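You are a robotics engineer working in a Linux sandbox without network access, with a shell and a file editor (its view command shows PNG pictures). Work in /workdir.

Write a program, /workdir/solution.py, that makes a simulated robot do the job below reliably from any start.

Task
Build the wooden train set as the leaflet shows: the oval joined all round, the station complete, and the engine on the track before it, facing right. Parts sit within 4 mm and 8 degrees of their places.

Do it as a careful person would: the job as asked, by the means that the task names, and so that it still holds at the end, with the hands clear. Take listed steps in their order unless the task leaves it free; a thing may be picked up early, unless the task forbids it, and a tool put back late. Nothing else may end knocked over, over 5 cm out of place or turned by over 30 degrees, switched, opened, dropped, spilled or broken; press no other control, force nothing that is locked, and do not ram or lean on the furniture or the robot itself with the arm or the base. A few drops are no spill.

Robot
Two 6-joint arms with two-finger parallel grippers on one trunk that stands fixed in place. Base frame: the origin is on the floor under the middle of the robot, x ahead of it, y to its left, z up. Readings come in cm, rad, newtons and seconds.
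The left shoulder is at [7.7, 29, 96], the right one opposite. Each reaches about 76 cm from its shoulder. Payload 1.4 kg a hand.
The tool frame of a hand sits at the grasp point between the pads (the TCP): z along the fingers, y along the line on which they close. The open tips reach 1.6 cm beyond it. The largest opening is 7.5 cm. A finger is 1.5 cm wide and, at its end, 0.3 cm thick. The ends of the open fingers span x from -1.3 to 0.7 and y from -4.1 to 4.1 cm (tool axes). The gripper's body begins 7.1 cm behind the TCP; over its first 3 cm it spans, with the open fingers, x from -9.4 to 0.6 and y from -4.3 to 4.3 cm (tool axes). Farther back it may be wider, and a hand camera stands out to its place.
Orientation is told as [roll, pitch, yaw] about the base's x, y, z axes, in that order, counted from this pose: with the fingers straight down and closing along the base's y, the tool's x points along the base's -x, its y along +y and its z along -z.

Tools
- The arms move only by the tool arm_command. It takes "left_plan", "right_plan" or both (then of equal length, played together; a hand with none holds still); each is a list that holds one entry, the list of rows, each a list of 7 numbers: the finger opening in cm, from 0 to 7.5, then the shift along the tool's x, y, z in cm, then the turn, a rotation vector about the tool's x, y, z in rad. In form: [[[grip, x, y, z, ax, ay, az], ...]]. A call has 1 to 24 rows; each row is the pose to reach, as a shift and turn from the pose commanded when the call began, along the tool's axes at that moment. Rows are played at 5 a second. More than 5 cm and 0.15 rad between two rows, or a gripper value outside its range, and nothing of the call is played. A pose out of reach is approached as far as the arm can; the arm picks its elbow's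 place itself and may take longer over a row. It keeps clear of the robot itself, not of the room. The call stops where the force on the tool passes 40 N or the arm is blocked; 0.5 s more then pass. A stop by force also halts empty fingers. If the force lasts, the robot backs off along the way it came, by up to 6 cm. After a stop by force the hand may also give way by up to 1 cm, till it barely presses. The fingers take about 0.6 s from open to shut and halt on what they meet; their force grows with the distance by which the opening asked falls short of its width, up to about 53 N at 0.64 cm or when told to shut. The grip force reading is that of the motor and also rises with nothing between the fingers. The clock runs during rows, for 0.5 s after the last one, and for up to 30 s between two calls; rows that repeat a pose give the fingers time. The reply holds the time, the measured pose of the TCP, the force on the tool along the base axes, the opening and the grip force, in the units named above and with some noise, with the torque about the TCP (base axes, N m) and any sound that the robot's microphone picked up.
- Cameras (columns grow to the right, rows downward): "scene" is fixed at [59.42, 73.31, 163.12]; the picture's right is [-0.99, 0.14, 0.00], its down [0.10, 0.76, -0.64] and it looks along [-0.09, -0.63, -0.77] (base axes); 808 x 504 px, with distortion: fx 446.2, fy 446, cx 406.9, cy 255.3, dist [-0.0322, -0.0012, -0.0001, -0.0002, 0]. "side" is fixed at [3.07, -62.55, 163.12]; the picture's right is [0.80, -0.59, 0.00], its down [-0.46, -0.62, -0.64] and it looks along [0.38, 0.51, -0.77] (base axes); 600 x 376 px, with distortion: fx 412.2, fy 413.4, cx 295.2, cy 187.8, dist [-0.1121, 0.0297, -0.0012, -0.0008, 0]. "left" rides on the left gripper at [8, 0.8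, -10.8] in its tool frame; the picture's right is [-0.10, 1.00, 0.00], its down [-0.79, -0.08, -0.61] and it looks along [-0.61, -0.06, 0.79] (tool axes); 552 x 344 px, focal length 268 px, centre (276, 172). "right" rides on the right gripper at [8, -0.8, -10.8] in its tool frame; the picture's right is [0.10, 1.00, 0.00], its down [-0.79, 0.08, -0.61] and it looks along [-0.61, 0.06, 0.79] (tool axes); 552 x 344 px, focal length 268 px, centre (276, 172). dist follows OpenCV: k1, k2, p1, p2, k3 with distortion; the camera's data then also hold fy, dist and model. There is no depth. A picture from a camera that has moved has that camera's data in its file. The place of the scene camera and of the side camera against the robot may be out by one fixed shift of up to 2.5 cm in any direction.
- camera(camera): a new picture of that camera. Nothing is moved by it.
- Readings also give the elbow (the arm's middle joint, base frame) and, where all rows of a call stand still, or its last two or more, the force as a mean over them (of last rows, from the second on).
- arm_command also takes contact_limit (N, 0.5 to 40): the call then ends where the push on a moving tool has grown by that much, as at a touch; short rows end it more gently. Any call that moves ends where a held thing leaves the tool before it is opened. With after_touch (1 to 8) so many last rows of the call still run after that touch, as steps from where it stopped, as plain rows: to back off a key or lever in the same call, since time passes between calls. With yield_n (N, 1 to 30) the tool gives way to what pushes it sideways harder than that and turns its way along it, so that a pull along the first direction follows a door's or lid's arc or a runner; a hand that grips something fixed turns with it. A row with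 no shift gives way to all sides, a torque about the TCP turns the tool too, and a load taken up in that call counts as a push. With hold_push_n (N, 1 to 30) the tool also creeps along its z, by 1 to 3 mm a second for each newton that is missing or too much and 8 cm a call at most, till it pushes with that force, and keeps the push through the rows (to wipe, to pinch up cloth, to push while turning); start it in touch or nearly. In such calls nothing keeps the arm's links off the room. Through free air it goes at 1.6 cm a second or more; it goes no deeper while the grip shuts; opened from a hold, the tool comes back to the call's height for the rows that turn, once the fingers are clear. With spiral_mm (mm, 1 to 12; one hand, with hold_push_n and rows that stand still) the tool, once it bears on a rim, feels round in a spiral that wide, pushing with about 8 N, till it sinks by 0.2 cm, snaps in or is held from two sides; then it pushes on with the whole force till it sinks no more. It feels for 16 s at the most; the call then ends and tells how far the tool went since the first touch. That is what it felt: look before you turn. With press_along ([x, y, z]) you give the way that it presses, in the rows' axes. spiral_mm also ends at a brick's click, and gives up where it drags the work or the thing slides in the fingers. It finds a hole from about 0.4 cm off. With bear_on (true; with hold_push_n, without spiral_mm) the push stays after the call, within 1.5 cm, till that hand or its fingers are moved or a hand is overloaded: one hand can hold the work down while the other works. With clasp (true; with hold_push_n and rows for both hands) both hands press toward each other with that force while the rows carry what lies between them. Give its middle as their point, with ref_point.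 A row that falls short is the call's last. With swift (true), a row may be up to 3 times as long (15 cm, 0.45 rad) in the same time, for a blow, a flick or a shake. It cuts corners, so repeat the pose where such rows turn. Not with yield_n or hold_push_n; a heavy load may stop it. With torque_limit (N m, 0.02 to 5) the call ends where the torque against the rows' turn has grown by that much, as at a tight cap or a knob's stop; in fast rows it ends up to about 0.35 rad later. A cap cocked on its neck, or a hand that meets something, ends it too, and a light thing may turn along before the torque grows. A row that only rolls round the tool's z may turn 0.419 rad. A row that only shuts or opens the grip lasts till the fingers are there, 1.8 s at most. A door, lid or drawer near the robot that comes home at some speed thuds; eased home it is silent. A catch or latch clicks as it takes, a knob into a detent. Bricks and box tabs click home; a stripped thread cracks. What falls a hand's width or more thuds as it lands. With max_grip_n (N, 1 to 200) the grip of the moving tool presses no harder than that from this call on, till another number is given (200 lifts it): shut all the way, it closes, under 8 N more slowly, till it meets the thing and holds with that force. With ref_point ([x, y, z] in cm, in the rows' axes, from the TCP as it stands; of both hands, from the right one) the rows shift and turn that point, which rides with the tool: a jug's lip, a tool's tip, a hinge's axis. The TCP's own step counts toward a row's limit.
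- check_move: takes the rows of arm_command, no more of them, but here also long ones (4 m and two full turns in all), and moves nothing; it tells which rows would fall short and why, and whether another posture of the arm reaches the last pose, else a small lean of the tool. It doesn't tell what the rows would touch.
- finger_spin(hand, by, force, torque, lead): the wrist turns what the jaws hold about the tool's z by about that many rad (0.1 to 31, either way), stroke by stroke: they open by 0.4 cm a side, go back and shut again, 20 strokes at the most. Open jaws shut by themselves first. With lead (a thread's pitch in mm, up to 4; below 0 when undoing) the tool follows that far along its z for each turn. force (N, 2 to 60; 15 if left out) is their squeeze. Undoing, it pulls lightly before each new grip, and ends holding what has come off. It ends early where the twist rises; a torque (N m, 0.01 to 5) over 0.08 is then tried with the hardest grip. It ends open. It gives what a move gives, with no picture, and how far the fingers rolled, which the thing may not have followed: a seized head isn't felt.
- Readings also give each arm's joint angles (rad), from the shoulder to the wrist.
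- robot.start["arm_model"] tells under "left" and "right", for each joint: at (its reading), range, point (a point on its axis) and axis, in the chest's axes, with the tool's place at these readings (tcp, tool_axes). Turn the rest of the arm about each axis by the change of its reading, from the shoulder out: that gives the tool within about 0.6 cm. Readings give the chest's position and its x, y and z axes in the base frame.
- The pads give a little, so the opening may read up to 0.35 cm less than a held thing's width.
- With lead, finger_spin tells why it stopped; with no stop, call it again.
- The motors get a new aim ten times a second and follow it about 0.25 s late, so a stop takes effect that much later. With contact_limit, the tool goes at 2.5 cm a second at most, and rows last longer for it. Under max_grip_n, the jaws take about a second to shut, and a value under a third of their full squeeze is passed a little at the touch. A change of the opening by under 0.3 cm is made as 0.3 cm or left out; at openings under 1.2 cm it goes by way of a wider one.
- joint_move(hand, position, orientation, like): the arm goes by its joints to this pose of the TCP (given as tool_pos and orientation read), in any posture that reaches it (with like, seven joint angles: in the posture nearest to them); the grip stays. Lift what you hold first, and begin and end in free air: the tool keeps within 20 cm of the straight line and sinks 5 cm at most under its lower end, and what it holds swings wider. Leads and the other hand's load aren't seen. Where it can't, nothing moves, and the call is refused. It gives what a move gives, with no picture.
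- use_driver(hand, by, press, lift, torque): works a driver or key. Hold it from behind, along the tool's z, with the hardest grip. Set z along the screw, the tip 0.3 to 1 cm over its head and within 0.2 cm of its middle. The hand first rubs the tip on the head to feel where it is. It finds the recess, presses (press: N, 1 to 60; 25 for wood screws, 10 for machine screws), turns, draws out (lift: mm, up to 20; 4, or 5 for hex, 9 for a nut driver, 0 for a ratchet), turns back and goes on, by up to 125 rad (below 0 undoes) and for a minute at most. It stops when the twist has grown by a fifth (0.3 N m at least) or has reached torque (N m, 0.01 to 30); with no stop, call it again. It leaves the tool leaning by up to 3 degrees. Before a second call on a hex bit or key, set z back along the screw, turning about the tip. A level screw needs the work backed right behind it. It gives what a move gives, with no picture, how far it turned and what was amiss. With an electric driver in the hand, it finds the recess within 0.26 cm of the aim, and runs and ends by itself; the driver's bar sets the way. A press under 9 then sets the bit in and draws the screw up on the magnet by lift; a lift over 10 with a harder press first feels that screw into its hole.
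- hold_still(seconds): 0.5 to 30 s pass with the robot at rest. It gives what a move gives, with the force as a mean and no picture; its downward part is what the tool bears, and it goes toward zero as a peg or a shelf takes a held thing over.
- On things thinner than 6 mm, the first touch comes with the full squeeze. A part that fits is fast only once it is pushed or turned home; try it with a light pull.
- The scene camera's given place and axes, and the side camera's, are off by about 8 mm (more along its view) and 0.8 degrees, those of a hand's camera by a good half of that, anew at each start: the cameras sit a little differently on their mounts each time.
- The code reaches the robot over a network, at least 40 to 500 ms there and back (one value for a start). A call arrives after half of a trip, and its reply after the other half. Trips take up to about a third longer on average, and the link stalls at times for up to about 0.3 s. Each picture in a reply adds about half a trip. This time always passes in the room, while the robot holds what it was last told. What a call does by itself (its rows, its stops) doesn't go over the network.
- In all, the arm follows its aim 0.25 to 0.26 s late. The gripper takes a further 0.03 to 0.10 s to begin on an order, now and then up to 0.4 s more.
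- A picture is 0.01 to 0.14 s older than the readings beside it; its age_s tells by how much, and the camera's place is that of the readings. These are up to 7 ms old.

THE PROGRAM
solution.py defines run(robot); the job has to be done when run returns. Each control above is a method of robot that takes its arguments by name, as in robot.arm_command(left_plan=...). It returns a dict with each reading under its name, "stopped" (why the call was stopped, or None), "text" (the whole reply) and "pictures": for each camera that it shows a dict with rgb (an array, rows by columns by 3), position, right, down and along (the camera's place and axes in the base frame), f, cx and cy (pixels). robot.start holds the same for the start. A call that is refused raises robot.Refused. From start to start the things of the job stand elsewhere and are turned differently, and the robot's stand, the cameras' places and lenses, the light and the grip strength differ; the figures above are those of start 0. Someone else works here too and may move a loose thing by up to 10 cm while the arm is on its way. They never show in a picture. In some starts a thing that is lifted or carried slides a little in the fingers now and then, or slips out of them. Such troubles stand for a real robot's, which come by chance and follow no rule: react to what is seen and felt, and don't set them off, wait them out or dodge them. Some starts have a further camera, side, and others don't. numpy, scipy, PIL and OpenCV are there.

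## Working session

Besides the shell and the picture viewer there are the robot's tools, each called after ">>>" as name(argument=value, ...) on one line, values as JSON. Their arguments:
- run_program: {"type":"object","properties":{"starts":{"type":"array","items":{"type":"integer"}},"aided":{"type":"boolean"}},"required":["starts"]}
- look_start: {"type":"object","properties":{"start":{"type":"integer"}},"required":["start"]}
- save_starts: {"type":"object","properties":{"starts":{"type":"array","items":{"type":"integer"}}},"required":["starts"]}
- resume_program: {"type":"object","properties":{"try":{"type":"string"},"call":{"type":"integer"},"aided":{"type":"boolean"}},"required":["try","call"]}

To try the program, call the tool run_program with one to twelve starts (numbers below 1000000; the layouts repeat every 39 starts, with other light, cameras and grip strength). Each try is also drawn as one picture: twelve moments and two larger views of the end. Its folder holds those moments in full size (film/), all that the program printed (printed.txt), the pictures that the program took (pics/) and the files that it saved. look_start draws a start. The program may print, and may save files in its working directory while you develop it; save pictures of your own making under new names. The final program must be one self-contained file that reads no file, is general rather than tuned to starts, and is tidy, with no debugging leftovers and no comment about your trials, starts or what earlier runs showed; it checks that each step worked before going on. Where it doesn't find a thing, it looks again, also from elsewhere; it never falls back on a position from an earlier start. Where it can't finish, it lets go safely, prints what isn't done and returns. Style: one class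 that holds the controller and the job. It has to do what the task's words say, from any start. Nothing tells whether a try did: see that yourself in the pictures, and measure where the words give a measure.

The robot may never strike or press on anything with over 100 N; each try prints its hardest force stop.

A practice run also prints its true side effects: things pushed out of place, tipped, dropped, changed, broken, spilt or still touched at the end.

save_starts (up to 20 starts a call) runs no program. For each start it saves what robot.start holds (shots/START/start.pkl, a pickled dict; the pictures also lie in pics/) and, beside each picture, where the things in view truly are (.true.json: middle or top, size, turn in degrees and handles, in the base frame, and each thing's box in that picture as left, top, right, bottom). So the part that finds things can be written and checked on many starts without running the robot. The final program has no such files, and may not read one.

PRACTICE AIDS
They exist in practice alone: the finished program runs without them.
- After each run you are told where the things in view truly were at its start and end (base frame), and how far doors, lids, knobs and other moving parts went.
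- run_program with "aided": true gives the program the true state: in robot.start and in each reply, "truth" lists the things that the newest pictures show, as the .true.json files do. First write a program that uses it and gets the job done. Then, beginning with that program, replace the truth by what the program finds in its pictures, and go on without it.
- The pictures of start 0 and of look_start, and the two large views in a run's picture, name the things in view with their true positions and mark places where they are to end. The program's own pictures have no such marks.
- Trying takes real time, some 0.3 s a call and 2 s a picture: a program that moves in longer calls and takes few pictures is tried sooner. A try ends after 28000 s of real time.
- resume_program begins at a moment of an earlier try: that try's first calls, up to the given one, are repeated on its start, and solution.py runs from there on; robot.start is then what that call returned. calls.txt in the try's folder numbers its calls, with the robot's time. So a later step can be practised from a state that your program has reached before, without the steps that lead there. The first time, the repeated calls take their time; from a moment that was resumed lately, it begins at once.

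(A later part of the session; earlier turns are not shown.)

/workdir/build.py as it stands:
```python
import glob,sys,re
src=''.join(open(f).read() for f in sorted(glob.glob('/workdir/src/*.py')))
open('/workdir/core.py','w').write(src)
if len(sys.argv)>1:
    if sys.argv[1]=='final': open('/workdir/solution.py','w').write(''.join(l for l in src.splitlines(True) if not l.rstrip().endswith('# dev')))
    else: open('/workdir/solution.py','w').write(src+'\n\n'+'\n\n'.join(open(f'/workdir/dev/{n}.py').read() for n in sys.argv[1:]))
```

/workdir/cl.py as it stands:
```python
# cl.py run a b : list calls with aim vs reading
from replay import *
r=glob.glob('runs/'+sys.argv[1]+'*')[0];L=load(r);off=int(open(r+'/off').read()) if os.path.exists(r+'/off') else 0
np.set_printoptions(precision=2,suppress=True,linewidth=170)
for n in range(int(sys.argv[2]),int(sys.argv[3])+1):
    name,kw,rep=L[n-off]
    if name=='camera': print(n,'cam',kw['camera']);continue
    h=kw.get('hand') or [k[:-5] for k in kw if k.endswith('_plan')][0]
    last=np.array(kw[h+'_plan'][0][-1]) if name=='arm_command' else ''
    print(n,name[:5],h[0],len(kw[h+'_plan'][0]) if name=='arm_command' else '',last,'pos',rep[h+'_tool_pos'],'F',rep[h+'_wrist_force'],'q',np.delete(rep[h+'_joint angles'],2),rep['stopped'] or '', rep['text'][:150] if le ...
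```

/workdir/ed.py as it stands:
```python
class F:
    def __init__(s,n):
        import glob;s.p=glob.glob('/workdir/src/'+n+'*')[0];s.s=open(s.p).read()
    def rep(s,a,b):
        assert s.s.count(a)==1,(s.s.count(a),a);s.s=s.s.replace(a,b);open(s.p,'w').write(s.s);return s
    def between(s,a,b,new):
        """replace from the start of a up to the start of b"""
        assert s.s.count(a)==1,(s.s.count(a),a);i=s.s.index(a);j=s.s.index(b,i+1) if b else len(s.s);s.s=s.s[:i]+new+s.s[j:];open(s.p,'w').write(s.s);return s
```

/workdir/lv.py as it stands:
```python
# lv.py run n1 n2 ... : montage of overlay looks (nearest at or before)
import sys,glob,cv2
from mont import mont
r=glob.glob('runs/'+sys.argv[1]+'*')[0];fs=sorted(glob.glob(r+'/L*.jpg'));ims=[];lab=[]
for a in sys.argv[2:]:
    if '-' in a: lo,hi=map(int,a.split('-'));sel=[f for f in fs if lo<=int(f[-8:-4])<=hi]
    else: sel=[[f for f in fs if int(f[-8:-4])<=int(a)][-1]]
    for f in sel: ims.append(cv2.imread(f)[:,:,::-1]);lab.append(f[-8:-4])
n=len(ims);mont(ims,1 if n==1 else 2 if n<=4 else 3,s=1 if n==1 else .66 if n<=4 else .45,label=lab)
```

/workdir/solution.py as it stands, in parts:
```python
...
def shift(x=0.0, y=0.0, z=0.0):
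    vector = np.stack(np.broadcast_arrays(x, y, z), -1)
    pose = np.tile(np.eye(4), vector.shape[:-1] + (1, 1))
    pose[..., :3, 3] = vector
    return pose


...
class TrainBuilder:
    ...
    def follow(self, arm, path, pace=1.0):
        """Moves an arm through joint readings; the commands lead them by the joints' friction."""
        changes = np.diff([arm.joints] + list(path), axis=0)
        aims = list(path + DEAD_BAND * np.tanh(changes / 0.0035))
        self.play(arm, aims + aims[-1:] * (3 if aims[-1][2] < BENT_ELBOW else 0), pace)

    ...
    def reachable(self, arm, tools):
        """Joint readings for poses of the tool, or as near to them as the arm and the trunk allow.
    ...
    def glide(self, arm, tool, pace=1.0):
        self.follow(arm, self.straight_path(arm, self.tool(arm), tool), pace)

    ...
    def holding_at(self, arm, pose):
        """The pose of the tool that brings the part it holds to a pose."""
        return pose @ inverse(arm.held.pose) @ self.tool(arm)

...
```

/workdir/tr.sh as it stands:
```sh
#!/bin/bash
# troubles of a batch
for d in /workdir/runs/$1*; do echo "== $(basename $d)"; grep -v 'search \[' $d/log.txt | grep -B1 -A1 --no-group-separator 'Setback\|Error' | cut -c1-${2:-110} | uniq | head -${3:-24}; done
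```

View /workdir/v/a.png

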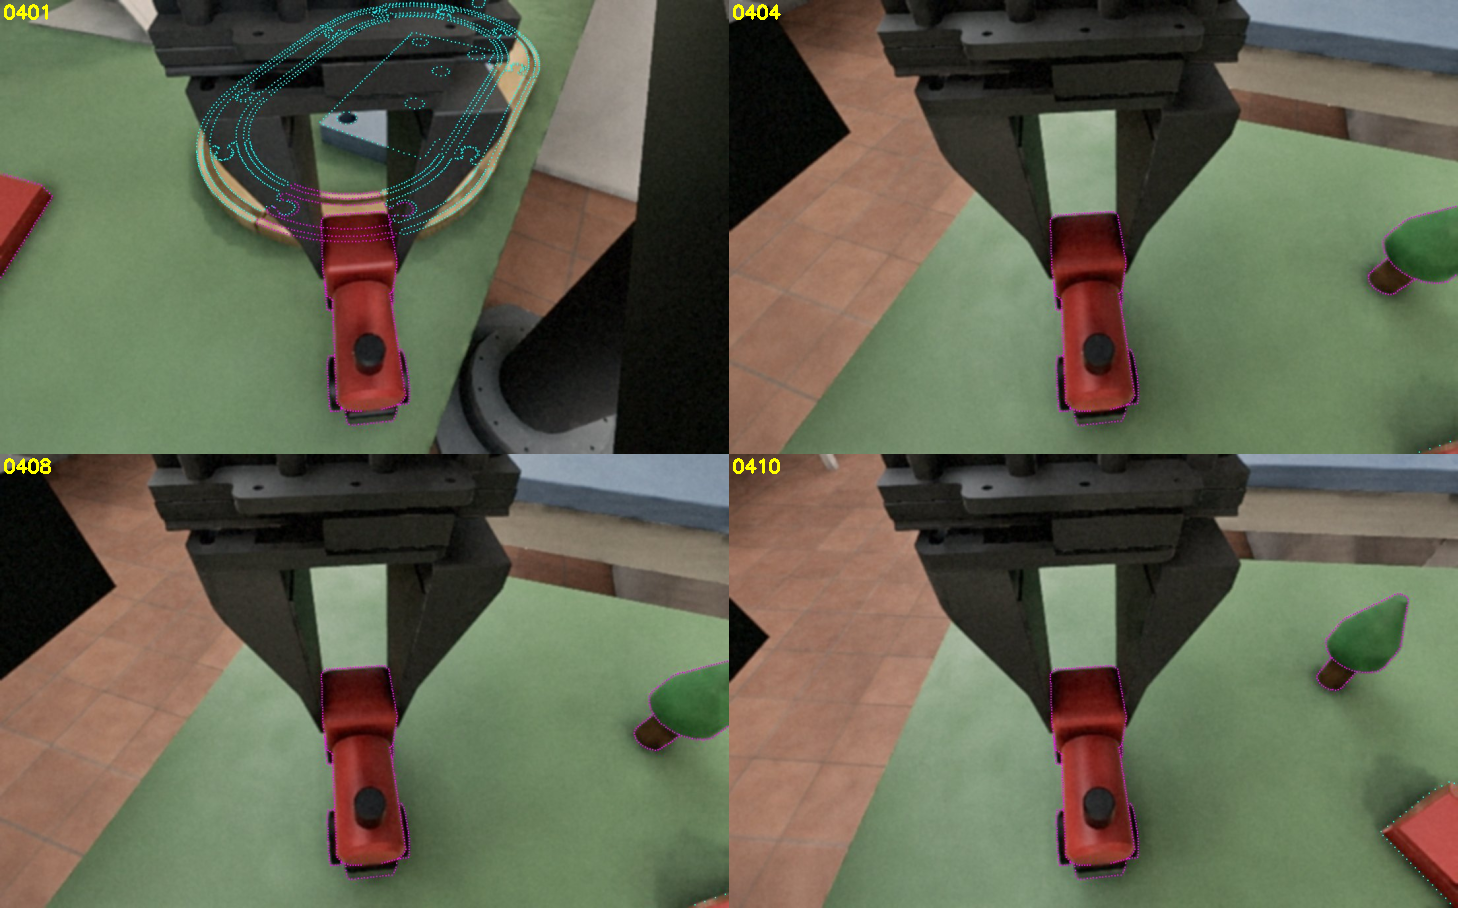

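```bash
cd /workdir && cat > p2.py <<'EOF'
from ed import F
F('60').rep("""        for _ in range(3):
            self.glide(arm, self.holding_at(arm, shift(z=-0.2) @ goal), 0.3)
""","""        for heights in ([0.7, 0.35, 0.05, -0.2], [-0.2], [-0.2]):
            self.follow(arm, self.reachable(arm, self.holding_at(arm, shift(z=heights) @ goal)), 0.3)
""".replace("""            self.follow(arm, self.reachable(arm, self.holding_at(arm, shift(z=heights) @ goal)), 0.3)
""","""            tools = self.holding_at(arm, shift(z=heights) @ goal)
            self.follow(arm, self.reachable(arm, tools), 0.3)
"""))
EOF
python3 p2.py && python3 build.py rec log main && python3 -c "
import solution as s,numpy as np
print((s.shift(z=[0.7,0.3])@np.eye(4)).shape,(s.shift(z=[0.7])@np.eye(4)).shape)"; df -h /workdir | tail -1; du -sh runs
```

```text
(2, 4, 4) (1, 4, 4)
/dev/vda        252G   25G   57G  30% /
23G	runs
```

>>> run_program(starts=[83,84,85,86,87,88,89,78])

```text
start 83: the program ran to its end; ended at 719 s after 531 calls; force stops 0; side effects: none; picture: runs/040_start83/film.png
truly, at the start (base frame, cm): toy station middle [27.8, 3.3, 74.9], turned -84.0 degrees; curved track middle [46.6, -9.3, 74.6], turned -11.0 degrees; curved track middle [35.6, -20.5, 74.6], turned 94.0 degrees; curved track middle [28.7, -22.7, 74.6], turned -92.0 degrees; curved track middle [18.1, -22.6, 74.6], turned -98.0 degrees; straight track middle [21.2, -33.0, 74.6], turned -8.0 degrees; curved track middle [51.3, 28.9, 74.6], turned -14.0 degrees; curved track middle [39.3, 38.0, 74.6], turned -85.0 degrees; curved track middle [24.4, 20.2, 74.6], turned 147.0 degrees; curved track middle [23.8, 40.6, 74.6], turned 169.0 degrees; toy engine middle [19.9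, 49.4, 76.6], turned 17.0 degrees; roof post middle [61.4, -32.8, 77.0], turned 86.0 degrees; roof post middle [36.8, -30.2, 77.0], turned -65.0 degrees; toy signal middle [54.5, -15.8, 77.5], turned -85.0 degrees; toy tree middle [30.9, 29.2, 77.3], turned 59.0 degrees; toy tree middle [53.2, -20.5, 77.3], turned -100.0 degrees
truly, at the end (base frame, cm): toy station middle [30.7, 4.0, 74.9], turned -90.0 degrees; curved track middle [40.0, -12.2, 74.6], turned 22.0 degrees; curved track middle [32.4, -12.4, 74.6], turned -23.0 degrees; curved track middle [45.0, -6.7, 74.6], turned 67.0 degrees; curved track middle [26.8, 14.6, 74.6], turned -113.0 degrees; straight track middle [46.0, 4.7, 74.6], turned 89.0 degrees; curved track middle [31.9, 20.1, 74.6], turned -157.0 degrees; curved track middle [27.0, -7.3, 74.6], turned -68.0 degrees; curved track middle [45.0, 15.3, 74.6], turned 112.0 degrees; curved track middle [39.4, 20.4, 74.6], turned 157.0 degrees; toy engine middle [26.0, 4.0, 77.5], turned -90.0 degrees; roof post middle [31.9, 1.0, 77.5], turned 179.0 degrees; roof post middle [31.9, 7.1, 77.5], turned -24.0 degrees; toy signal middle [29.9, -3.4, 78.0], turned -91.0 degrees; toy tree middle [35.9, 11.5, 77.8], turned 33.0 degrees; toy tree middle [35.9, -3.5, 77.8], turned 129.0 degrees
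2 retries;  [531 t=719] END sta 0.0/0.0/0, cur 0.3/0.0/0, cur 1.2/-0.0/0, cur 1.0/-0.0/0, cur 1.8/-0.0/0, str 0.7/-0.0/0, cur 1.3/-0.0/0, cur 0.8/-0.0/0, cur 0.7/0.0/0, cur 0.7/0.0/0, eng 0.9/0.1/0, sig 0.1/-0.0/0, tre 1.3/-0.0/0, tre 0.4/-0.0/0, pos 0.2/0.0/0, pos 0.2/0.0/0, roo 0.9/0.6/0

start 84: the program ran to its end; ended at 814 s after 593 calls; force stops 0; side effects: none; picture: runs/040_start84/film.png
truly, at the start (base frame, cm): toy station middle [43.5, 7.9, 74.9], turned 167.0 degrees; curved track middle [59.4, -23.7, 74.6], turned 81.0 degrees; curved track middle [56.6, -8.2, 74.6], turned -38.0 degrees; curved track middle [48.4, -20.2, 74.6], turned 89.0 degrees; curved track middle [38.7, -13.5, 74.6], turned -70.0 degrees; straight track middle [50.3, -34.2, 74.6], turned -4.0 degrees; curved track middle [71.3, 39.5, 74.6], turned 127.0 degrees; curved track middle [58.9, 28.3, 74.6], turned -51.0 degrees; curved track middle [48.3, 29.0, 74.6], turned 102.0 degrees; curved track middle [39.0, 27.2, 74.6], turned -63.0 degrees; toy engine middle [36.7, 42.4, 76.6], turned -4.0 degrees; roof post middle [55.6, -42.2, 77.0], turned -163.0 degrees; roof post middle [47.1, -5.5, 77.0], turned -66.0 degrees; toy signal middle [53.5, -24.3, 77.5], turned -57.0 degrees; toy tree middle [37.4, 49.8, 77.3], turned 35.0 degrees; toy tree middle [72.6, -48.2, 77.3], turned -107.0 degrees
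truly, at the end (base frame, cm): toy station middle [39.4, -6.1, 74.9], turned -90.0 degrees; curved track middle [48.7, -22.2, 74.6], turned 22.0 degrees; curved track middle [53.8, -16.7, 74.6], turned 66.0 degrees; curved track middle [41.2, -22.5, 74.6], turned -23.0 degrees; curved track middle [35.8, -17.3, 74.6], turned -68.0 degrees; straight track middle [54.8, -5.2, 74.6], turned 90.0 degrees; curved track middle [35.6, 4.5, 74.6], turned -113.0 degrees; curved track middle [40.7, 10.0, 74.6], turned -158.0 degrees; curved track middle [53.6, 5.2, 74.6], turned 113.0 degrees; curved track middle [48.1, 10.3, 74.6], turned 157.0 degrees; toy engine middle [34.6, -5.9, 77.6], turned -90.0 degrees; roof post middle [40.6, -9.1, 77.5], turned -61.0 degrees; roof post middle [40.6, -3.1, 77.5], turned -133.0 degrees; toy signal middle [38.5, -13.6, 78.0], turned -90.0 degrees; toy tree middle [44.6, 1.4, 77.8], turned -54.0 degrees; toy tree middle [44.6, -13.6, 77.8], turned -121.0 degrees
1 retries;  [593 t=814] END sta 0.0/0.0/0, cur 0.8/0.0/0, cur 0.3/0.1/0, cur 0.7/0.1/0, cur 0.4/0.1/1, str 1.1/0.0/1, cur 0.2/0.0/0, cur 0.5/-0.1/0, cur 0.5/-0.0/1, cur 1.1/0.0/0, eng 0.5/0.0/1, sig 0.8/0.0/0, tre 0.6/0.0/0, tre 0.7/0.0/0, pos 1.0/0.1/0, pos 0.3/-0.0/0, roo 0.9/0.0/1

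start 85: the program ran to its end; ended at 905 s after 537 calls; force stops 0; side effects: none; picture: runs/040_start85/film.png
truly, at the start (base frame, cm): toy station middle [38.3, 11.3, 74.9], turned 170.0 degrees; curved track middle [61.6, -26.7, 74.6], turned -114.0 degrees; curved track middle [49.5, -17.5, 74.6], turned 1.0 degrees; curved track middle [38.8, -23.6, 74.6], turned 81.0 degrees; curved track middle [26.1, -18.0, 74.6], turned -102.0 degrees; straight track middle [37.2, -36.1, 74.6], turned 9.0 degrees; curved track middle [66.9, 35.5, 74.6], turned -55.0 degrees; curved track middle [50.4, 34.1, 74.6], turned -62.0 degrees; curved track middle [41.1, 29.0, 74.6], turned 79.0 degrees; curved track middle [31.6, 27.9, 74.6], turned -109.0 degrees; toy engine middle [32.6, 45.9, 76.6], turned 29.0 degrees; roof post middle [28.9, -44.0, 77.0], turned 68.0 degrees; roof post middle [24.4, -36.0, 77.0], turned -62.0 degrees; toy signal middle [51.4, -28.7, 77.5], turned -109.0 degrees; toy tree middle [56.4, 49.4, 77.3], turned -11.0 degrees; toy tree middle [47.3, -8.6, 77.3], turned -21.0 degrees
truly, at the end (base frame, cm): toy station middle [32.5, 4.7, 74.9], turned -90.0 degrees; curved track middle [33.8, 20.8, 74.6], turned -158.0 degrees; curved track middle [34.3, -11.7, 74.6], turned -23.0 degrees; curved track middle [28.8, -6.7, 74.6], turned -68.0 degrees; curved track middle [41.9, -11.4, 74.6], turned 22.0 degrees; straight track middle [47.8, 5.6, 74.6], turned 89.0 degrees; curved track middle [28.6, 15.4, 74.6], turned -113.0 degrees; curved track middle [41.1, 21.2, 74.6], turned 157.0 degrees; curved track middle [46.9, -5.8, 74.6], turned 68.0 degrees; curved track middle [46.6, 16.0, 74.6], turned 113.0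 degrees; toy engine middle [27.7, 4.6, 77.6], turned -90.0 degrees; roof post middle [33.6, 7.7, 77.5], turned 9.0 degrees; roof post middle [33.6, 1.7, 77.5], turned -11.0 degrees; toy signal middle [31.6, -2.8, 78.0], turned -90.0 degrees; toy tree middle [37.7, -2.9, 77.8], turned -124.0 degrees; toy tree middle [37.7, 12.1, 77.8], turned 13.0 degrees
1 retries;  [537 t=905] END sta 0.0/0.0/0, cur 0.7/0.1/0, cur 0.4/-0.0/0, cur 1.6/-0.0/0, cur 0.5/-0.1/0, str 1.3/-0.1/0, cur 1.0/-0.0/1, cur 1.8/0.0/0, cur 0.7/0.1/0, cur 1.5/0.1/0, eng 1.1/0.1/0, sig 0.4/0.0/0, tre 1.0/-0.1/0, tre 1.0/0.0/0, pos 1.1/0.0/0, pos 0.2/0.0/0, roo 2.1/0.7/1

start 86: the program ran to its end; ended at 735 s after 473 calls; force stops 0; side effects: none; picture: runs/040_start86/film.png
truly, at the start (base frame, cm): toy station middle [37.0, 7.5, 74.9], turned 155.0 degrees; curved track middle [51.2, -12.1, 74.6], turned -74.0 degrees; curved track middle [41.9, -14.5, 74.6], turned 83.0 degrees; curved track middle [34.0, -15.0, 74.6], turned -104.0 degrees; curved track middle [21.7, -12.3, 74.6], turned -71.0 degrees; straight track middle [35.9, -29.0, 74.6], turned -1.0 degrees; curved track middle [59.3, 43.0, 74.6], turned -167.0 degrees; curved track middle [43.3, 26.4, 74.6], turned -92.0 degrees; curved track middle [35.5, 33.8, 74.6], turned 73.0 degrees; curved track middle [25.6, 33.2, 74.6], turned -103.0 degrees; toy engine middle [32.1, 50.3, 76.6], turned -3.0 degrees; roof post middle [23.0, -24.5, 77.0], turned 140.0 degrees; roof post middle [60.5, -30.0, 77.0], turned -71.0 degrees; toy signal middle [50.2, -21.2, 77.5], turned -126.0 degrees; toy tree middle [53.9, 19.2, 77.3], turned 125.0 degrees; toy tree middle [62.6, -20.3, 77.3], turned 148.0 degrees
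truly, at the end (base frame, cm): toy station middle [30.7, 6.1, 74.9], turned -90.0 degrees; curved track middle [45.3, -4.3, 74.6], turned 67.0 degrees; curved track middle [40.2, -9.9, 74.6], turned 23.0 degrees; curved track middle [32.8, -10.2, 74.6], turned -22.0 degrees; curved track middle [26.8, 16.7, 74.6], turned -111.0 degrees; straight track middle [46.1, 7.2, 74.6], turned 90.0 degrees; curved track middle [31.7, 22.3, 74.6], turned -157.0 degrees; curved track middle [27.2, -5.2, 74.6], turned -67.0 degrees; curved track middle [44.9, 17.6, 74.6], turned 114.0 degrees; curved track middle [39.1, 22.6, 74.6], turned 158.0 degrees; toy engine middle [25.9, 6.1, 77.6], turned -90.0 degrees; roof post middle [31.9, 9.1, 77.5], turned 153.0 degrees; roof post middle [32.0, 3.1, 77.5], turned 16.0 degrees; toy signal middle [29.9, -1.3, 78.0], turned -90.0 degrees; toy tree middle [35.9, 13.7, 77.8], turned 136.0 degrees; toy tree middle [35.9, -1.3, 77.8], turned -165.0 degrees
0 retries;  [473 t=735] END sta 0.0/0.0/0, cur 0.8/0.2/0, cur 0.9/0.0/0, cur 0.9/0.0/0, cur 0.4/0.0/1, str 1.8/-0.0/0, cur 0.9/0.1/2, cur 1.3/0.0/0, cur 1.7/0.0/0, cur 0.3/0.1/1, eng 0.4/0.1/0, sig 0.6/-0.1/0, tre 0.6/0.0/0, tre 0.6/-0.0/0, pos 0.5/0.0/0, pos 0.3/0.0/0, roo 0.7/0.5/1

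start 87: the program ran to its end; ended at 681 s after 524 calls; force stops 0; side effects: none; picture: runs/040_start87/film.png
truly, at the start (base frame, cm): toy station middle [35.5, 13.5, 74.9], turned -86.0 degrees; curved track middle [50.5, -13.8, 74.6], turned 163.0 degrees; curved track middle [46.0, -4.0, 74.6], turned 169.0 degrees; curved track middle [40.0, -16.3, 74.6], turned -101.0 degrees; curved track middle [27.9, -9.8, 74.6], turned -90.0 degrees; straight track middle [36.0, -29.2, 74.6], turned -12.0 degrees; curved track middle [39.6, 58.3, 74.6], turned 6.0 degrees; curved track middle [58.1, 35.9, 74.6], turned -82.0 degrees; curved track middle [44.2, 30.5, 74.6], turned -32.0 degrees; curved track middle [33.0, 41.8, 74.6], turned -47.0 degrees; toy engine middle [26.3, 56.5, 76.6], turned 76.0 degrees; roof post middle [47.9, 7.2, 77.0], turned 112.0 degrees; roof post middle [61.4, -32.7, 77.0], turned -171.0 degrees; toy signal middle [54.5, -25.1, 77.5], turned -95.0 degrees; toy tree middle [52.0, 59.6, 77.3], turned -42.0 degrees; toy tree middle [48.7, -23.2, 77.3], turned -131.0 degrees
truly, at the end (base frame, cm): toy station middle [32.2, 6.6, 74.9], turned -89.0 degrees; curved track middle [28.1, 17.2, 74.6], turned -111.0 degrees; curved track middle [42.0, -9.3, 74.6], turned 24.0 degrees; curved track middle [34.5, -9.8, 74.6], turned -21.0 degrees; curved track middle [28.9, -4.9, 74.6], turned -66.0 degrees; straight track middle [47.5, 7.8, 74.6], turned 91.0 degrees; curved track middle [33.0, 22.7, 74.6], turned -156.0 degrees; curved track middle [40.3, 23.3, 74.6], turned 159.0 degrees; curved track middle [46.9, -3.7, 74.6], turned 69.0 degrees; curved track middle [46.0, 18.3, 74.6], turned 114.0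 degrees; toy engine middle [27.4, 6.6, 77.6], turned -89.0 degrees; roof post middle [33.3, 9.7, 77.5], turned 174.0 degrees; roof post middle [33.5, 3.6, 77.5], turned -74.0 degrees; toy signal middle [31.6, -0.8, 78.0], turned -88.0 degrees; toy tree middle [37.6, -0.7, 77.8], turned -165.0 degrees; toy tree middle [37.2, 14.3, 77.8], turned -107.0 degrees
1 retries;  [524 t=681] END sta 0.0/0.0/0, cur 0.8/0.1/0, cur 1.7/0.0/0, cur 1.7/-0.0/0, cur 1.9/-0.0/0, str 0.9/0.0/0, cur 0.7/0.0/0, cur 0.7/0.1/0, cur 0.2/0.1/0, cur 1.2/0.1/0, eng 2.7/0.9/0, sig 0.1/0.1/0, tre 0.5/-0.1/0, tre 0.2/0.1/0, pos 0.5/0.0/0, pos 0.3/0.0/0, roo 1.3/0.4/1

start 88: the program ran to its end; ended at 813 s after 614 calls; force stops 0; side effects: none; picture: runs/040_start88/film.png
truly, at the start (base frame, cm): toy station middle [41.0, 5.7, 74.9], turned -9.0 degrees; curved track middle [65.2, -13.2, 74.6], turned 37.0 degrees; curved track middle [43.2, -30.0, 74.6], turned -81.0 degrees; curved track middle [37.2, -14.0, 74.6], turned 103.0 degrees; curved track middle [22.4, -12.9, 74.6], turned -93.0 degrees; straight track middle [28.1, -42.6, 74.6], turned -146.0 degrees; curved track middle [49.2, 22.3, 74.6], turned -144.0 degrees; curved track middle [49.0, 40.0, 74.6], turned -110.0 degrees; curved track middle [34.6, 38.3, 74.6], turned 85.0 degrees; curved track middle [23.2, 35.4, 74.6], turned -74.0 degrees; toy engine middle [28.5, 51.3, 76.6], turned 43.0 degrees; roof post middle [55.5, 4.9, 77.0], turned -167.0 degrees; roof post middle [60.6, -25.9, 77.0], turned 67.0 degrees; toy signal middle [54.5, -28.9, 77.5], turned -89.0 degrees; toy tree middle [41.9, 49.4, 77.3], turned 102.0 degrees; toy tree middle [51.4, -12.9, 77.3], turned 155.0 degrees
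truly, at the end (base frame, cm): toy station middle [32.1, -5.9, 74.9], turned -89.0 degrees; curved track middle [27.9, 4.7, 74.6], turned -110.0 degrees; curved track middle [28.9, -17.3, 74.6], turned -66.0 degrees; curved track middle [34.4, -22.3, 74.6], turned -21.0 degrees; curved track middle [41.9, -21.7, 74.6], turned 24.0 degrees; straight track middle [47.5, -4.6, 74.6], turned 91.0 degrees; curved track middle [40.2, 10.8, 74.6], turned 159.0 degrees; curved track middle [46.0, 5.8, 74.6], turned 114.0 degrees; curved track middle [46.8, -16.0, 74.6], turned 69.0 degrees; curved track middle [32.8, 10.3, 74.6], turned -156.0 degrees; toy engine middle [27.4, -5.9, 77.6], turned -89.0 degrees; roof post middle [33.4, -8.9, 77.5], turned -10.0 degrees; roof post middle [33.2, -2.9, 77.5], turned 148.0 degrees; toy signal middle [31.5, -13.4, 78.0], turned -89.0 degrees; toy tree middle [37.1, 1.7, 77.8], turned 165.0 degrees; toy tree middle [37.4, -13.3, 77.8], turned 99.0 degrees
4 retries;  [614 t=812] END sta 0.0/0.0/0, cur 0.6/0.1/0, cur 1.1/0.1/0, cur 1.0/-0.1/0, cur 0.2/-0.0/0, str 1.5/0.0/1, cur 1.0/0.0/0, cur 0.6/0.1/0, cur 1.2/0.1/0, cur 0.6/0.1/1, eng 0.4/0.1/0, sig 0.9/0.0/1, tre 1.3/0.1/0, tre 0.5/-0.1/0, pos 0.8/0.0/0, pos 0.5/0.0/0, roo 0.8/-0.0/0

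start 89: the program ran to its end; ended at 835 s after 657 calls; force stops 0; side effects: none; picture: runs/040_start89/film.png
truly, at the start (base frame, cm): toy station middle [41.0, 9.7, 74.9], turned -137.0 degrees; curved track middle [58.6, -7.9, 74.6], turned 105.0 degrees; curved track middle [50.1, -12.5, 74.6], turned -92.0 degrees; curved track middle [40.4, -22.7, 74.6], turned -81.0 degrees; curved track middle [29.4, -21.7, 74.6], turned -64.0 degrees; straight track middle [43.3, -34.3, 74.6], turned -160.0 degrees; curved track middle [56.0, 29.7, 74.6], turned -4.0 degrees; curved track middle [45.5, 30.5, 74.6], turned -85.0 degrees; curved track middle [29.3, 36.2, 74.6], turned -159.0 degrees; curved track middle [33.8, 27.2, 74.6], turned -172.0 degrees; toy engine middle [34.6, 45.9, 76.6], turned -21.0 degrees; roof post middle [60.6, 8.6, 77.0], turned 21.0 degrees; roof post middle [58.6, -25.8, 77.0], turned 17.0 degrees; toy signal middle [67.6, -18.5, 77.5], turned -95.0 degrees; toy tree middle [56.2, 37.5, 77.3], turned 40.0 degrees; toy tree middle [48.6, -43.1, 77.3], turned 145.0 degrees
truly, at the end (base frame, cm): toy station middle [30.5, 3.6, 74.9], turned -90.0 degrees; curved track middle [26.5, 14.1, 74.6], turned -113.0 degrees; curved track middle [40.1, -12.4, 74.6], turned 23.0 degrees; curved track middle [27.1, -7.8, 74.6], turned -67.0 degrees; curved track middle [32.6, -12.8, 74.6], turned -23.0 degrees; straight track middle [45.9, 4.6, 74.6], turned 91.0 degrees; curved track middle [31.5, 19.7, 74.6], turned -157.0 degrees; curved track middle [45.1, -6.9, 74.6], turned 69.0 degrees; curved track middle [38.9, 20.2, 74.6], turned 158.0 degrees; curved track middle [44.5, 15.0, 74.6], turned 113.0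 degrees; toy engine middle [25.7, 3.5, 77.6], turned -88.0 degrees; roof post middle [31.7, 0.6, 77.5], turned 101.0 degrees; roof post middle [31.7, 6.6, 77.5], turned 72.0 degrees; toy signal middle [29.8, -4.0, 78.0], turned -90.0 degrees; toy tree middle [35.6, 11.2, 77.8], turned -119.0 degrees; toy tree middle [35.7, -3.9, 77.8], turned 46.0 degrees
2 retries;  [657 t=835] END sta 0.0/0.0/0, cur 1.1/0.2/0, cur 1.5/0.1/1, cur 1.5/-0.0/1, cur 1.4/-0.1/1, str 1.4/0.0/0, cur 0.1/-0.0/0, cur 1.1/0.1/0, cur 0.8/0.0/0, cur 0.2/0.2/0, eng 0.3/0.1/1, sig 1.4/-0.1/1, tre 0.5/-0.1/0, tre 0.1/-0.0/0, pos 0.5/0.0/0, pos 0.2/0.0/0, roo 0.5/0.2/0

start 78: the program ran to its end; ended at 1046 s after 664 calls; force stops 0; side effects: none; picture: runs/040_start78/film.png
truly, at the start (base frame, cm): toy station middle [43.5, 6.0, 74.9], turned -87.0 degrees; curved track middle [66.3, -25.6, 74.6], turned -13.0 degrees; curved track middle [52.5, -20.3, 74.6], turned 123.0 degrees; curved track middle [42.2, -23.0, 74.6], turned -105.0 degrees; curved track middle [32.0, -18.5, 74.6], turned -75.0 degrees; straight track middle [39.8, -35.7, 74.6], turned -25.0 degrees; curved track middle [61.3, 23.5, 74.6], turned 136.0 degrees; curved track middle [48.9, 22.3, 74.6], turned -140.0 degrees; curved track middle [51.6, 35.6, 74.6], turned 107.0 degrees; curved track middle [31.8, 25.7, 74.6], turned -96.0 degrees; toy engine middle [39.5, 43.1, 76.6], turned 15.0 degrees; roof post middle [61.4, -6.8, 77.0], turned -131.0 degrees; roof post middle [62.7, -47.3, 77.0], turned 2.0 degrees; toy signal middle [50.8, -31.1, 77.5], turned -53.0 degrees; toy tree middle [80.4, 44.9, 77.3], turned -61.0 degrees; toy tree middle [64.5, -0.6, 77.3], turned -82.0 degrees
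truly, at the end (base frame, cm): toy station middle [34.5, 6.0, 74.9], turned -89.0 degrees; curved track middle [30.3, 16.5, 74.6], turned -111.0 degrees; curved track middle [44.3, -9.7, 74.6], turned 24.0 degrees; curved track middle [36.9, -10.3, 74.6], turned -21.0 degrees; curved track middle [31.2, -5.5, 74.6], turned -65.0 degrees; straight track middle [49.9, 7.3, 74.6], turned 91.0 degrees; curved track middle [35.2, 22.1, 74.6], turned -156.0 degrees; curved track middle [48.3, 17.7, 74.6], turned 114.0 degrees; curved track middle [42.5, 22.7, 74.6], turned 159.0 degrees; curved track middle [49.2, -4.1, 74.6], turned 69.0 degrees; toy engine middle [29.7, 6.0, 77.6], turned -88.0 degrees; roof post middle [35.8, 3.0, 77.5], turned -5.0 degrees; roof post middle [35.7, 9.0, 77.5], turned 108.0 degrees; toy signal middle [33.9, -1.5, 78.0], turned -89.0 degrees; toy tree middle [39.9, -1.3, 77.8], turned 48.0 degrees; toy tree middle [39.5, 13.7, 77.8], turned -107.0 degrees
0 retries;  [664 t=1046] END sta 0.0/0.0/0, cur 1.0/0.1/1, cur 0.8/0.2/0, cur 0.7/0.1/0, cur 0.3/0.1/0, str 0.3/0.1/1, cur 0.3/-0.1/0, cur 1.9/-0.1/0, cur 1.0/-0.1/0, cur 0.7/0.0/0, eng 1.2/-0.0/0, sig 1.0/-0.1/1, tre 0.9/-0.1/0, tre 0.8/-0.0/0, pos 0.3/0.0/0, pos 0.4/0.0/0, roo 0.9/-0.0/0
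```

```bash
cd /workdir && ./tr.sh 040 150 12; ls runs/040_start78 | grep -v "^[KLS][0-9]" | head; ls *.py | tr '\n' ' '
```

```text
== 040_start78
== 040_start83
[273 t=346] drag curve 4.62 (array([6.76, 1.81, 0.  ]), np.False_)
Setback: the curve is not where it was expected
[280 t=358] doubt 9 [ 18.39 -22.64   0.6 ]
[282 t=362] drag curve 4.68 (array([6.76, 1.81, 0.  ]), np.False_)
Setback: the curve is not where it was expected
[290 t=373] doubt 9 [ 18.43 -22.68   0.6 ]
== 040_start84
[48 t=86] aside curve [ 48.38 -20.34] 1.4
Setback: the curve is not where it was expected
[56 t=100] doubt 0 [ 52.85 -14.42   0.6 ]
== 040_start85
  [169] lifted straight r d=[-0.6 -0.1 -0.3] rot=[ 0. -0. -0.] q=1.00 w=3.03
Setback: the right arm was stopped: stopped in row 1 (right hand): the held thing left the tool; the commanded pose is now the measured one
[172 t=289] lost straight [ 35.85 -37.13   0.  ]
== 040_start86
== 040_start87
  [60] grip station l d=[ 0.8  0.7 -5.2] rot=[-0.  -0.3  0. ] q=1.00 w=5.74
Setback: the fingers did not close on the station as they should
[64 t=101] step 0 station [30.05 12.81] 1.73 True 0.0
== 040_start88
[313 t=390] step 9 curve [ 63.11 -14.91] 5.71 False 0.0
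Setback: the curve is not where it was expected
[322 t=406] doubt 9 [ 63.08 -14.26   0.6 ]
[339 t=431] step 9 curve [ 63.12 -14.86] 6.31 False 0.0
Setback: the curve is not where it was expected
[346 t=442] doubt 9 [54.68  4.52  4.14]
[354 t=464] step 9 curve [ 63.18 -14.82] 7.0 False 0.0
Setback: the curve is not where it was expected
[361 t=473] doubt 9 [ 63.3  -14.43   0.6 ]
[579 t=759] drag roof inf False
Setback: the roof is out of reach
[584 t=767] doubt 16 [31.94 22.44  1.3 ]
== 040_start89
  [367] lifted engine l d=[ 0.6 -0.6  1.1] rot=[-0.7 -0.9 -0.1] q=0.93 w=2.71
Setback: the left arm was stopped: stopped in row 7 (left hand): the held thing left the tool; the commanded pose is now the measured one
[370 t=442] lost engine [38.17 24.64  0.  ]
  [572] peck post r d=[ 3.8  1.  12.7] rot=[ 0.  -0.2  0. ] q=1.00 w=1.36
Setback: the post does not go into its seat
[575 t=718] step 14 post [32.15  7.15] 0.2 True 0.0
calls.pkl
calls.txt
film
film.png
log.txt
pics
printed.txt
solution.py
an1.py an10.py an2.py an3.py an4.py an5.py an6.py an7.py an8.py an9.py build.py cl.py col.py core.py dims.py dv.py ed.py kin.py kin2.py lc.py lint.py lv.py lw.py lz.py mont.py obs.py p1.py p2.py p3.py rect.py replay.py shape.py side.py solution.py t1.py t10.py t11.py t12.py t13.py t14.py t15.py t16.py t17.py t18.py t19.py t2.py t20.py t21.py t22.py t23.py t24.py t25.py t26.py t27.py t28.py t29.py t3.py t30.py t31.py t32.py t33.py t34.py t35.py t36.py t37.py t38.py t39.py t4.py t40.py t41.py t42.py t43.py t44.py t45.py t46.py t47.py t5.py t6.py t7.py t8.py t9.py tr.py 
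```

```bash
cd /workdir && grep -n "" runs/040_start89/log.txt | sed -n '/\[54[0-9]/,/\[59[0-9] t/p' | cut -c1-130 | head -50; echo; sed -n '/\[313 t/,/\[400/p' runs/040_start88/log.txt | cut -c1-130 | head -30; echo; sed -n '/\[57[0-9] t/,$p' runs/040_start88/log.txt | cut -c1-130 | head -14; echo;  sed -n '/\[26[0-9] t/,/\[33[0-9] t/p' runs/040_start83/log.txt | cut -c1-130 | head -24
```

```text
171:  [541] grip post r d=[-2.8  1.4 -0.4] rot=[-0.2  0.2  0.2] q=1.00 w=2.88
172:  [544] lifted post r d=[-2.  -0.3 -1. ] rot=[-0.3  0.3  0.2] q=0.99 w=1.36
173:  [548] hover post r d=[ 4.1 -2.9 19.2] rot=[-0.1 -0.3  0. ] q=1.00 w=1.36
174:  [550] peck post r d=[ 4.7 -1.4 11.4] rot=[ 0.4 -0.3 -0. ] q=0.96 w=1.36
175:  [552] peck post r d=[ 3.8 -1.5 11.5] rot=[ 0.5 -0.2 -0. ] q=0.97 w=1.36
176:  [554] peck post r d=[ 1.8 -3.6 11.5] rot=[-0.  -0.1  0. ] q=0.97 w=1.36
177:  [556] peck post r d=[ 2.5  1.2 11.6] rot=[ 0.3 -0.2 -0. ] q=0.95 w=1.36
178:  [558] peck post r d=[ 0.2  0.  11.2] rot=[ 0.2 -0.2 -0. ] q=0.96 w=1.36
179:  [560] peck post r d=[ 2.4 -0.4 13.7] rot=[-0.  -0.4  0. ] q=0.94 w=1.36
180:  [562] peck post r d=[ 1.2 -0.6 12.4] rot=[-0.  -0.1  0. ] q=0.97 w=1.36
181:  [564] peck post r d=[ 0.7 -0.6 11.9] rot=[ 0.4 -0.1 -0. ] q=0.96 w=1.36
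182:  [566] peck post r d=[ 2.2 -0.6 13. ] rot=[ 0.  -0.1 -0. ] q=1.00 w=1.36
183:  [568] peck post r d=[ 3.1 -0.1 13.1] rot=[ 0.  -0.3  0. ] q=1.00 w=1.36
184:  [570] peck post r d=[ 2.8 -0.8 13. ] rot=[ 0.  -0.2  0. ] q=0.99 w=1.36
185:  [572] peck post r d=[ 3.8  1.  12.7] rot=[ 0.  -0.2  0. ] q=1.00 w=1.36
186:Setback: the post does not go into its seat
187:[575 t=718] step 14 post [32.15  7.15] 0.2 True 0.0
188:  [579] hover post r d=[ 0.4 -0.6 19. ] rot=[0.2 0.2 0. ] q=0.99 w=1.36
189:  [581] peck post r d=[ 0.5 -0.4  6.7] rot=[0.2 0.2 0. ] q=1.00 w=1.36
190:  [583] peck post r d=[ 0.4 -0.4  0.2] rot=[0.2 0.2 0. ] q=0.98 w=1.36
191:  [586] after post r d=[ 0.3 -0.1 -0. ] rot=[ 0.3 -0.1  0. ] q=1.00 w=2.48
192:[586 t=730] step 15 post [60.72 10.06] 2.48 False 0.0
193:[587 t=736] travel hits 1.32
194:  [596] grip post l d=[ 0.2 -0.3 -0.5] rot=[-0.1 -0.  -0. ] q=1.00 w=2.88
195:  [599] lifted post l d=[-0.5 -0.2 -0.5] rot=[-0.1  0.1 -0.2] q=0.99 w=1.39
196:  [602] down post l d=[ 0.5  1.4 -0.7] rot=[0.4 0.  0.1] q=0.99 w=1.39
197:[605 t=757] step 15 post [52.53 23.05] 0.45 True 0.0
198:  [613] grip post l d=[0.1 0.1 1.4] rot=[ 0.1 -0.   0.1] q=0.96 w=2.88
199:  [616] lifted post l d=[-0.3 -1.5  1.7] rot=[-0.7  0.2 -0.1] q=0.81 w=1.36
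200:  [621] hover post l d=[-1.7  0.7 18.3] rot=[-0.1 -0.1  0. ] q=1.00 w=1.36
201:  [623] peck post l d=[-0.3 -0.5  7.2] rot=[-0.1 -0.2  0. ] q=1.00 w=1.36
202:  [625] peck post l d=[-0.3 -0.3 -0.6] rot=[-0.2 -0.2  0. ] q=1.00 w=1.36
203:  [628] after post l d=[-0.1 -0.2 -0. ] rot=[ 0.2 -0.5 -0. ] q=0.96 w=2.48
204:[628 t=784] step 16 roof [49.97 49.78] 1.18 True 0.0
205:  [634] grip roof l d=[-0.1 -0.4 -0.7] rot=[ 0.  -0.1  0. ] q=0.99 w=5.56
206:  [637] lifted roof l d=[ 0.2 -0.4 -0.4] rot=[-0.2  0.2  0.5] q=0.98 w=4.14
207:  [641] hover roof l d=[-0.3  1.  11.8] rot=[-0.6 -0.2  0.4] q=0.88 w=4.14
208:  [643] peck roof l d=[-0.9  1.1  2.1] rot=[-0.2  0.1 -0.1] q=0.85 w=4.14
209:  [645] peck roof l d=[0.8 1.7 1.9] rot=[-0.3 -0.3  0. ] q=0.92 w=4.14
210:  [648] after roof l d=[-0.6  0.4  1.1] rot=[ 0.1  0.6 -0.2] q=0.97 w=5.25
211:[656 t=830] END sta 0.0/0.0/0, cur 1.1/0.2/0, cur 1.5/0.1/1, cur 1.5/-0.0/1, cur 1.4/-0.1/1, str 1.4/0.0/0, cur 0.1/-0.0/0, cu
212:The train set is built.
213:[657 t=835] END sta 0.0/0.0/0, cur 1.1/0.2/0, cur 1.5/0.1/1, cur 1.5/-0.0/1, cur 1.4/-0.1/1, str 1.4/0.0/0, cur 0.1/-0.0/0, cu

[313 t=390] step 9 curve [ 63.11 -14.91] 5.71 False 0.0
Setback: the curve is not where it was expected
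[322 t=406] doubt 9 [ 63.08 -14.26   0.6 ]
[324 t=412] touch up 4 0.33
  [330] grip curve r d=[ 0.5 -0.4  0.4] rot=[-0.  -0.3 -0. ] q=0.80 w=5.42
  [332] settle curve r d=[-0.4  0.2  0.1] rot=[-0.6  0.  -0.9] q=0.79 w=3.98
  [334] settle curve r d=[-1.   0.3  0.4] rot=[-0.2  0.1  0. ] q=0.76 w=3.98
  [336] settle curve r d=[-0.7 -0.3  0.4] rot=[-0.2  0.1  0.1] q=0.75 w=3.98
[339 t=431] step 9 curve [ 63.12 -14.86] 6.31 False 0.0
Setback: the curve is not where it was expected
[346 t=442] doubt 9 [54.68  4.52  4.14]
[348 t=447] doubt 9 [53.44  3.28  3.9 ]
[351 t=455] doubt 9 [ 63.31 -14.36   0.6 ]
[354 t=464] step 9 curve [ 63.18 -14.82] 7.0 False 0.0
Setback: the curve is not where it was expected
[361 t=473] doubt 9 [ 63.3  -14.43   0.6 ]
[364 t=479] step 9 curve [ 63.16 -14.74] 7.2 False -0.5
  [370] grip curve r d=[0.8 1.3 0.4] rot=[-0.1  0.1 -0. ] q=0.95 w=7.18
  [373] lifted curve r d=[ 2.5 -0.4 -0.2] rot=[0.3 0.1 0.8] q=0.90 w=3.9
  [377] down curve r d=[-0.2  0.7 -0.3] rot=[ 0.3 -0.1 -0.2] q=0.78 w=3.9
[380 t=501] step 9 curve [ 39.88 -41.23] 1.83 True 0.0
  [387] grip curve r d=[ 1.2 -0.4  0.5] rot=[ 0.2 -0.3  0.1] q=0.98 w=5.4
  [390] lifted curve r d=[-0.3 -0.6  0.9] rot=[ 0.1 -0.3  0.4] q=0.81 w=3.98
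  [394] hover curve r d=[-1.1 -1.3 16. ] rot=[-0.1  0.1  0.2] q=0.92 w=3.98
  [396] peck curve r d=[-1.  -0.9  4.7] rot=[-0.1 -0.   0.1] q=0.94 w=3.98
  [396] settle curve r d=[-1.  -0.9  4.7] rot=[-0.1 -0.   0.1] q=0.94 w=3.98
  [398] settle curve r d=[-0.8 -0.5  0.4] rot=[-0.2  0.   0.1] q=0.90 w=3.98
  [400] settle curve r d=[-0.2  0.6  1.3] rot=[ 0.1 -0.   0.1] q=0.82 w=3.98

[579 t=759] step 16 roof [31.57 22.09] inf True False
[579 t=759] aside roof [31.57 22.09] inf
[579 t=759] drag roof inf False
Setback: the roof is out of reach
[584 t=767] doubt 16 [31.94 22.44  1.3 ]
[586 t=770] step 16 roof [31.78 22.45] 0.57 True 0.0
  [592] grip roof l d=[ 0.3 -0.9  0.1] rot=[-0.  -0.2 -0.1] q=1.00 w=5.56
  [595] lifted roof l d=[ 0.9 -0.4  1. ] rot=[-0.   0.2 -0. ] q=0.99 w=4.12
  [599] hover roof l d=[-0.5 -0.6 14.1] rot=[0.2 0.1 0.1] q=0.94 w=4.12
  [601] peck roof l d=[-0.6  0.3  0.8] rot=[0.1 0.2 0.2] q=0.94 w=4.12
  [603] peck roof l d=[-0.7  0.9  0.4] rot=[0.  0.2 0.2] q=0.94 w=4.12
  [606] after roof l d=[-0.7 -0.1  0.5] rot=[0.3 0.5 0.4] q=0.99 w=5.22
[613 t=808] END sta 0.0/0.0/0, cur 0.6/0.1/0, cur 1.1/0.1/0, cur 1.0/-0.1/0, cur 0.2/-0.0/0, str 1.5/0.0/1, cur 1.0/0.0/0, cur 0.6
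The train set is built.
```

```bash
cd /workdir && python3 cl.py 040_start89 544 584 2>&1 | cut -c1-150; python3 lv.py 040_start89 546 548 550 558 572 579
```

```text
544 cam right
545 arm_c r 18 [ 0.   22.44 33.62 -8.99 -0.69  0.01 -1.92] pos [32.74, 5.62, 83.64] F [6.2, 5.3, 0.3] q [ 0.9   0.74  1.37  0.94  1.25 -1.19]  
546 cam right
547 arm_c r 1 [ 0.    0.41  0.3   1.96 -0.01 -0.    0.01] pos [32.6, 5.72, 82.21] F [4.4, 3.7, -0.1] q [ 0.9   0.75  1.4   0.89  1.24 -1.18]  
548 cam right
549 arm_c r 5 [ 0.    0.49 -0.19  1.04  0.01 -0.    0.  ] pos [32.79, 5.68, 81.34] F [-5.4, -5.7, 2.1] q [ 0.89  0.77  1.42  0.85  1.24 -1.17]  
550 cam right
551 arm_c r 6 [0.   0.07 0.12 0.12 0.   0.01 0.01] pos [32.63, 5.74, 81.34] F [0.8, 1.2, 3.9] q [ 0.9   0.76  1.42  0.85  1.25 -1.16]  
552 cam right
553 arm_c r 6 [ 0.   -0.15  0.02  0.05  0.    0.    0.  ] pos [32.37, 5.65, 81.34] F [1.4, 0.6, 4.4] q [ 0.9   0.76  1.43  0.85  1.25 -1.15]  
554 cam right
555 arm_c r 8 [ 0.   -0.21 -0.04  0.06  0.   -0.    0.01] pos [32.45, 6.09, 81.36] F [0.7, -0.7, 2.7] q [ 0.91  0.77  1.42  0.85  1.25 -1.13]  
556 cam right
557 arm_c r 8 [0.   0.01 0.09 0.1  0.   0.   0.01] pos [32.24, 6.02, 81.2] F [-2.5, -2.6, 2.4] q [ 0.91  0.76  1.43  0.84  1.26 -1.12]  
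558 cam right
559 arm_c r 7 [ 0.    0.08 -0.11  0.11  0.    0.    0.01] pos [32.46, 6.01, 81.32] F [-1.1, -0.4, 3.5] q [ 0.91  0.77  1.42  0.84  1.26 -1.12]  
560 cam right
561 arm_c r 8 [ 0.   -0.05 -0.04 -0.1   0.   -0.    0.01] pos [32.36, 5.97, 81.31] F [-0.9, -0.6, 2.3] q [ 0.91  0.77  1.42  0.85  1.26 -1.11]  
562 cam right
563 arm_c r 8 [ 0.    0.07  0.08 -0.05  0.    0.    0.  ] pos [32.33, 5.94, 81.26] F [0.4, 1.2, 2.8] q [ 0.91  0.76  1.43  0.83  1.26 -1.11]  
564 cam right
565 arm_c r 6 [ 0.   -0.04 -0.17  0.11 -0.    0.    0.01] pos [32.49, 5.99, 81.31] F [-2.9, -3.1, 6.2] q [ 0.91  0.77  1.41  0.85  1.26 -1.1 ]  
566 cam right
567 arm_c r 8 [ 0.   -0.1   0.16  0.01  0.    0.    0.  ] pos [32.44, 6.08, 81.32] F [-0.4, 0.5, 3.9] q [ 0.91  0.77  1.42  0.84  1.27 -1.09]  
568 cam right
569 arm_c r 8 [ 0.    0.12 -0.02 -0.1   0.   -0.    0.01] pos [32.47, 6.0, 81.35] F [2.0, 3.5, 5.0] q [ 0.91  0.76  1.42  0.84  1.27 -1.09]  
570 cam right
571 arm_c r 8 [ 0.   -0.14 -0.12  0.01  0.    0.    0.01] pos [32.54, 6.18, 81.35] F [-0.8, -0.1, 3.0] q [ 0.91  0.77  1.41  0.84  1.27 -1.08]  
572 cam right
573 arm_c r 1 [ 0.   -0.7  -0.44 -3.23  0.02 -0.01  0.  ] pos [32.68, 5.76, 83.13] F [-3.2, -3.6, -1.7] q [ 0.9   0.74  1.38  0.91  1.27 -1.09]  
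574 joint r   pos [32.62, 5.79, 83.09] F [3.0, 2.5, 0.3] q [ 0.9   0.74  1.38  0.9   1.27 -1.09]  
575 cam right
576 arm_c r 10 [ 0.   -0.57  0.37 -0.23  0.32 -0.01  0.9 ] pos [32.15, 5.91, 83.34] F [2.8, 2.9, 0.1] q [ 0.94  0.66  1.53  0.66  1.52 -0.12]  
577 cam right
578 arm_c r 1 [ 0.    0.66  0.2   1.89  0.    0.01 -0.  ] pos [32.19, 6.02, 81.86] F [0.3, -0.8, 2.2] q [ 0.94  0.68  1.55  0.61  1.53 -0.11]  
579 cam right
580 arm_c r 5 [ 0.    0.31 -0.13  1.15  0.   -0.    0.  ] pos [32.22, 6.04, 80.62] F [0.6, 1.0, 1.7] q [ 0.94  0.7   1.57  0.57  1.53 -0.11]  
581 cam right
582 arm_c r 2 [ 0.    0.33  0.01  0.74 -0.    0.    0.  ] pos [32.24, 6.01, 79.96] F [-3.4, -4.6, 2.5] q [ 0.94  0.71  1.58  0.55  1.53 -0.11]  
583 cam right
584 arm_c r 2 [ 2.46  0.    0.   -0.    0.   -0.    0.  ] pos [32.18, 6.05, 79.9] F [-1.5, -0.7, 0.0] q [ 0.94  0.72  1.58  0.55  1.53 -0.11]  
```

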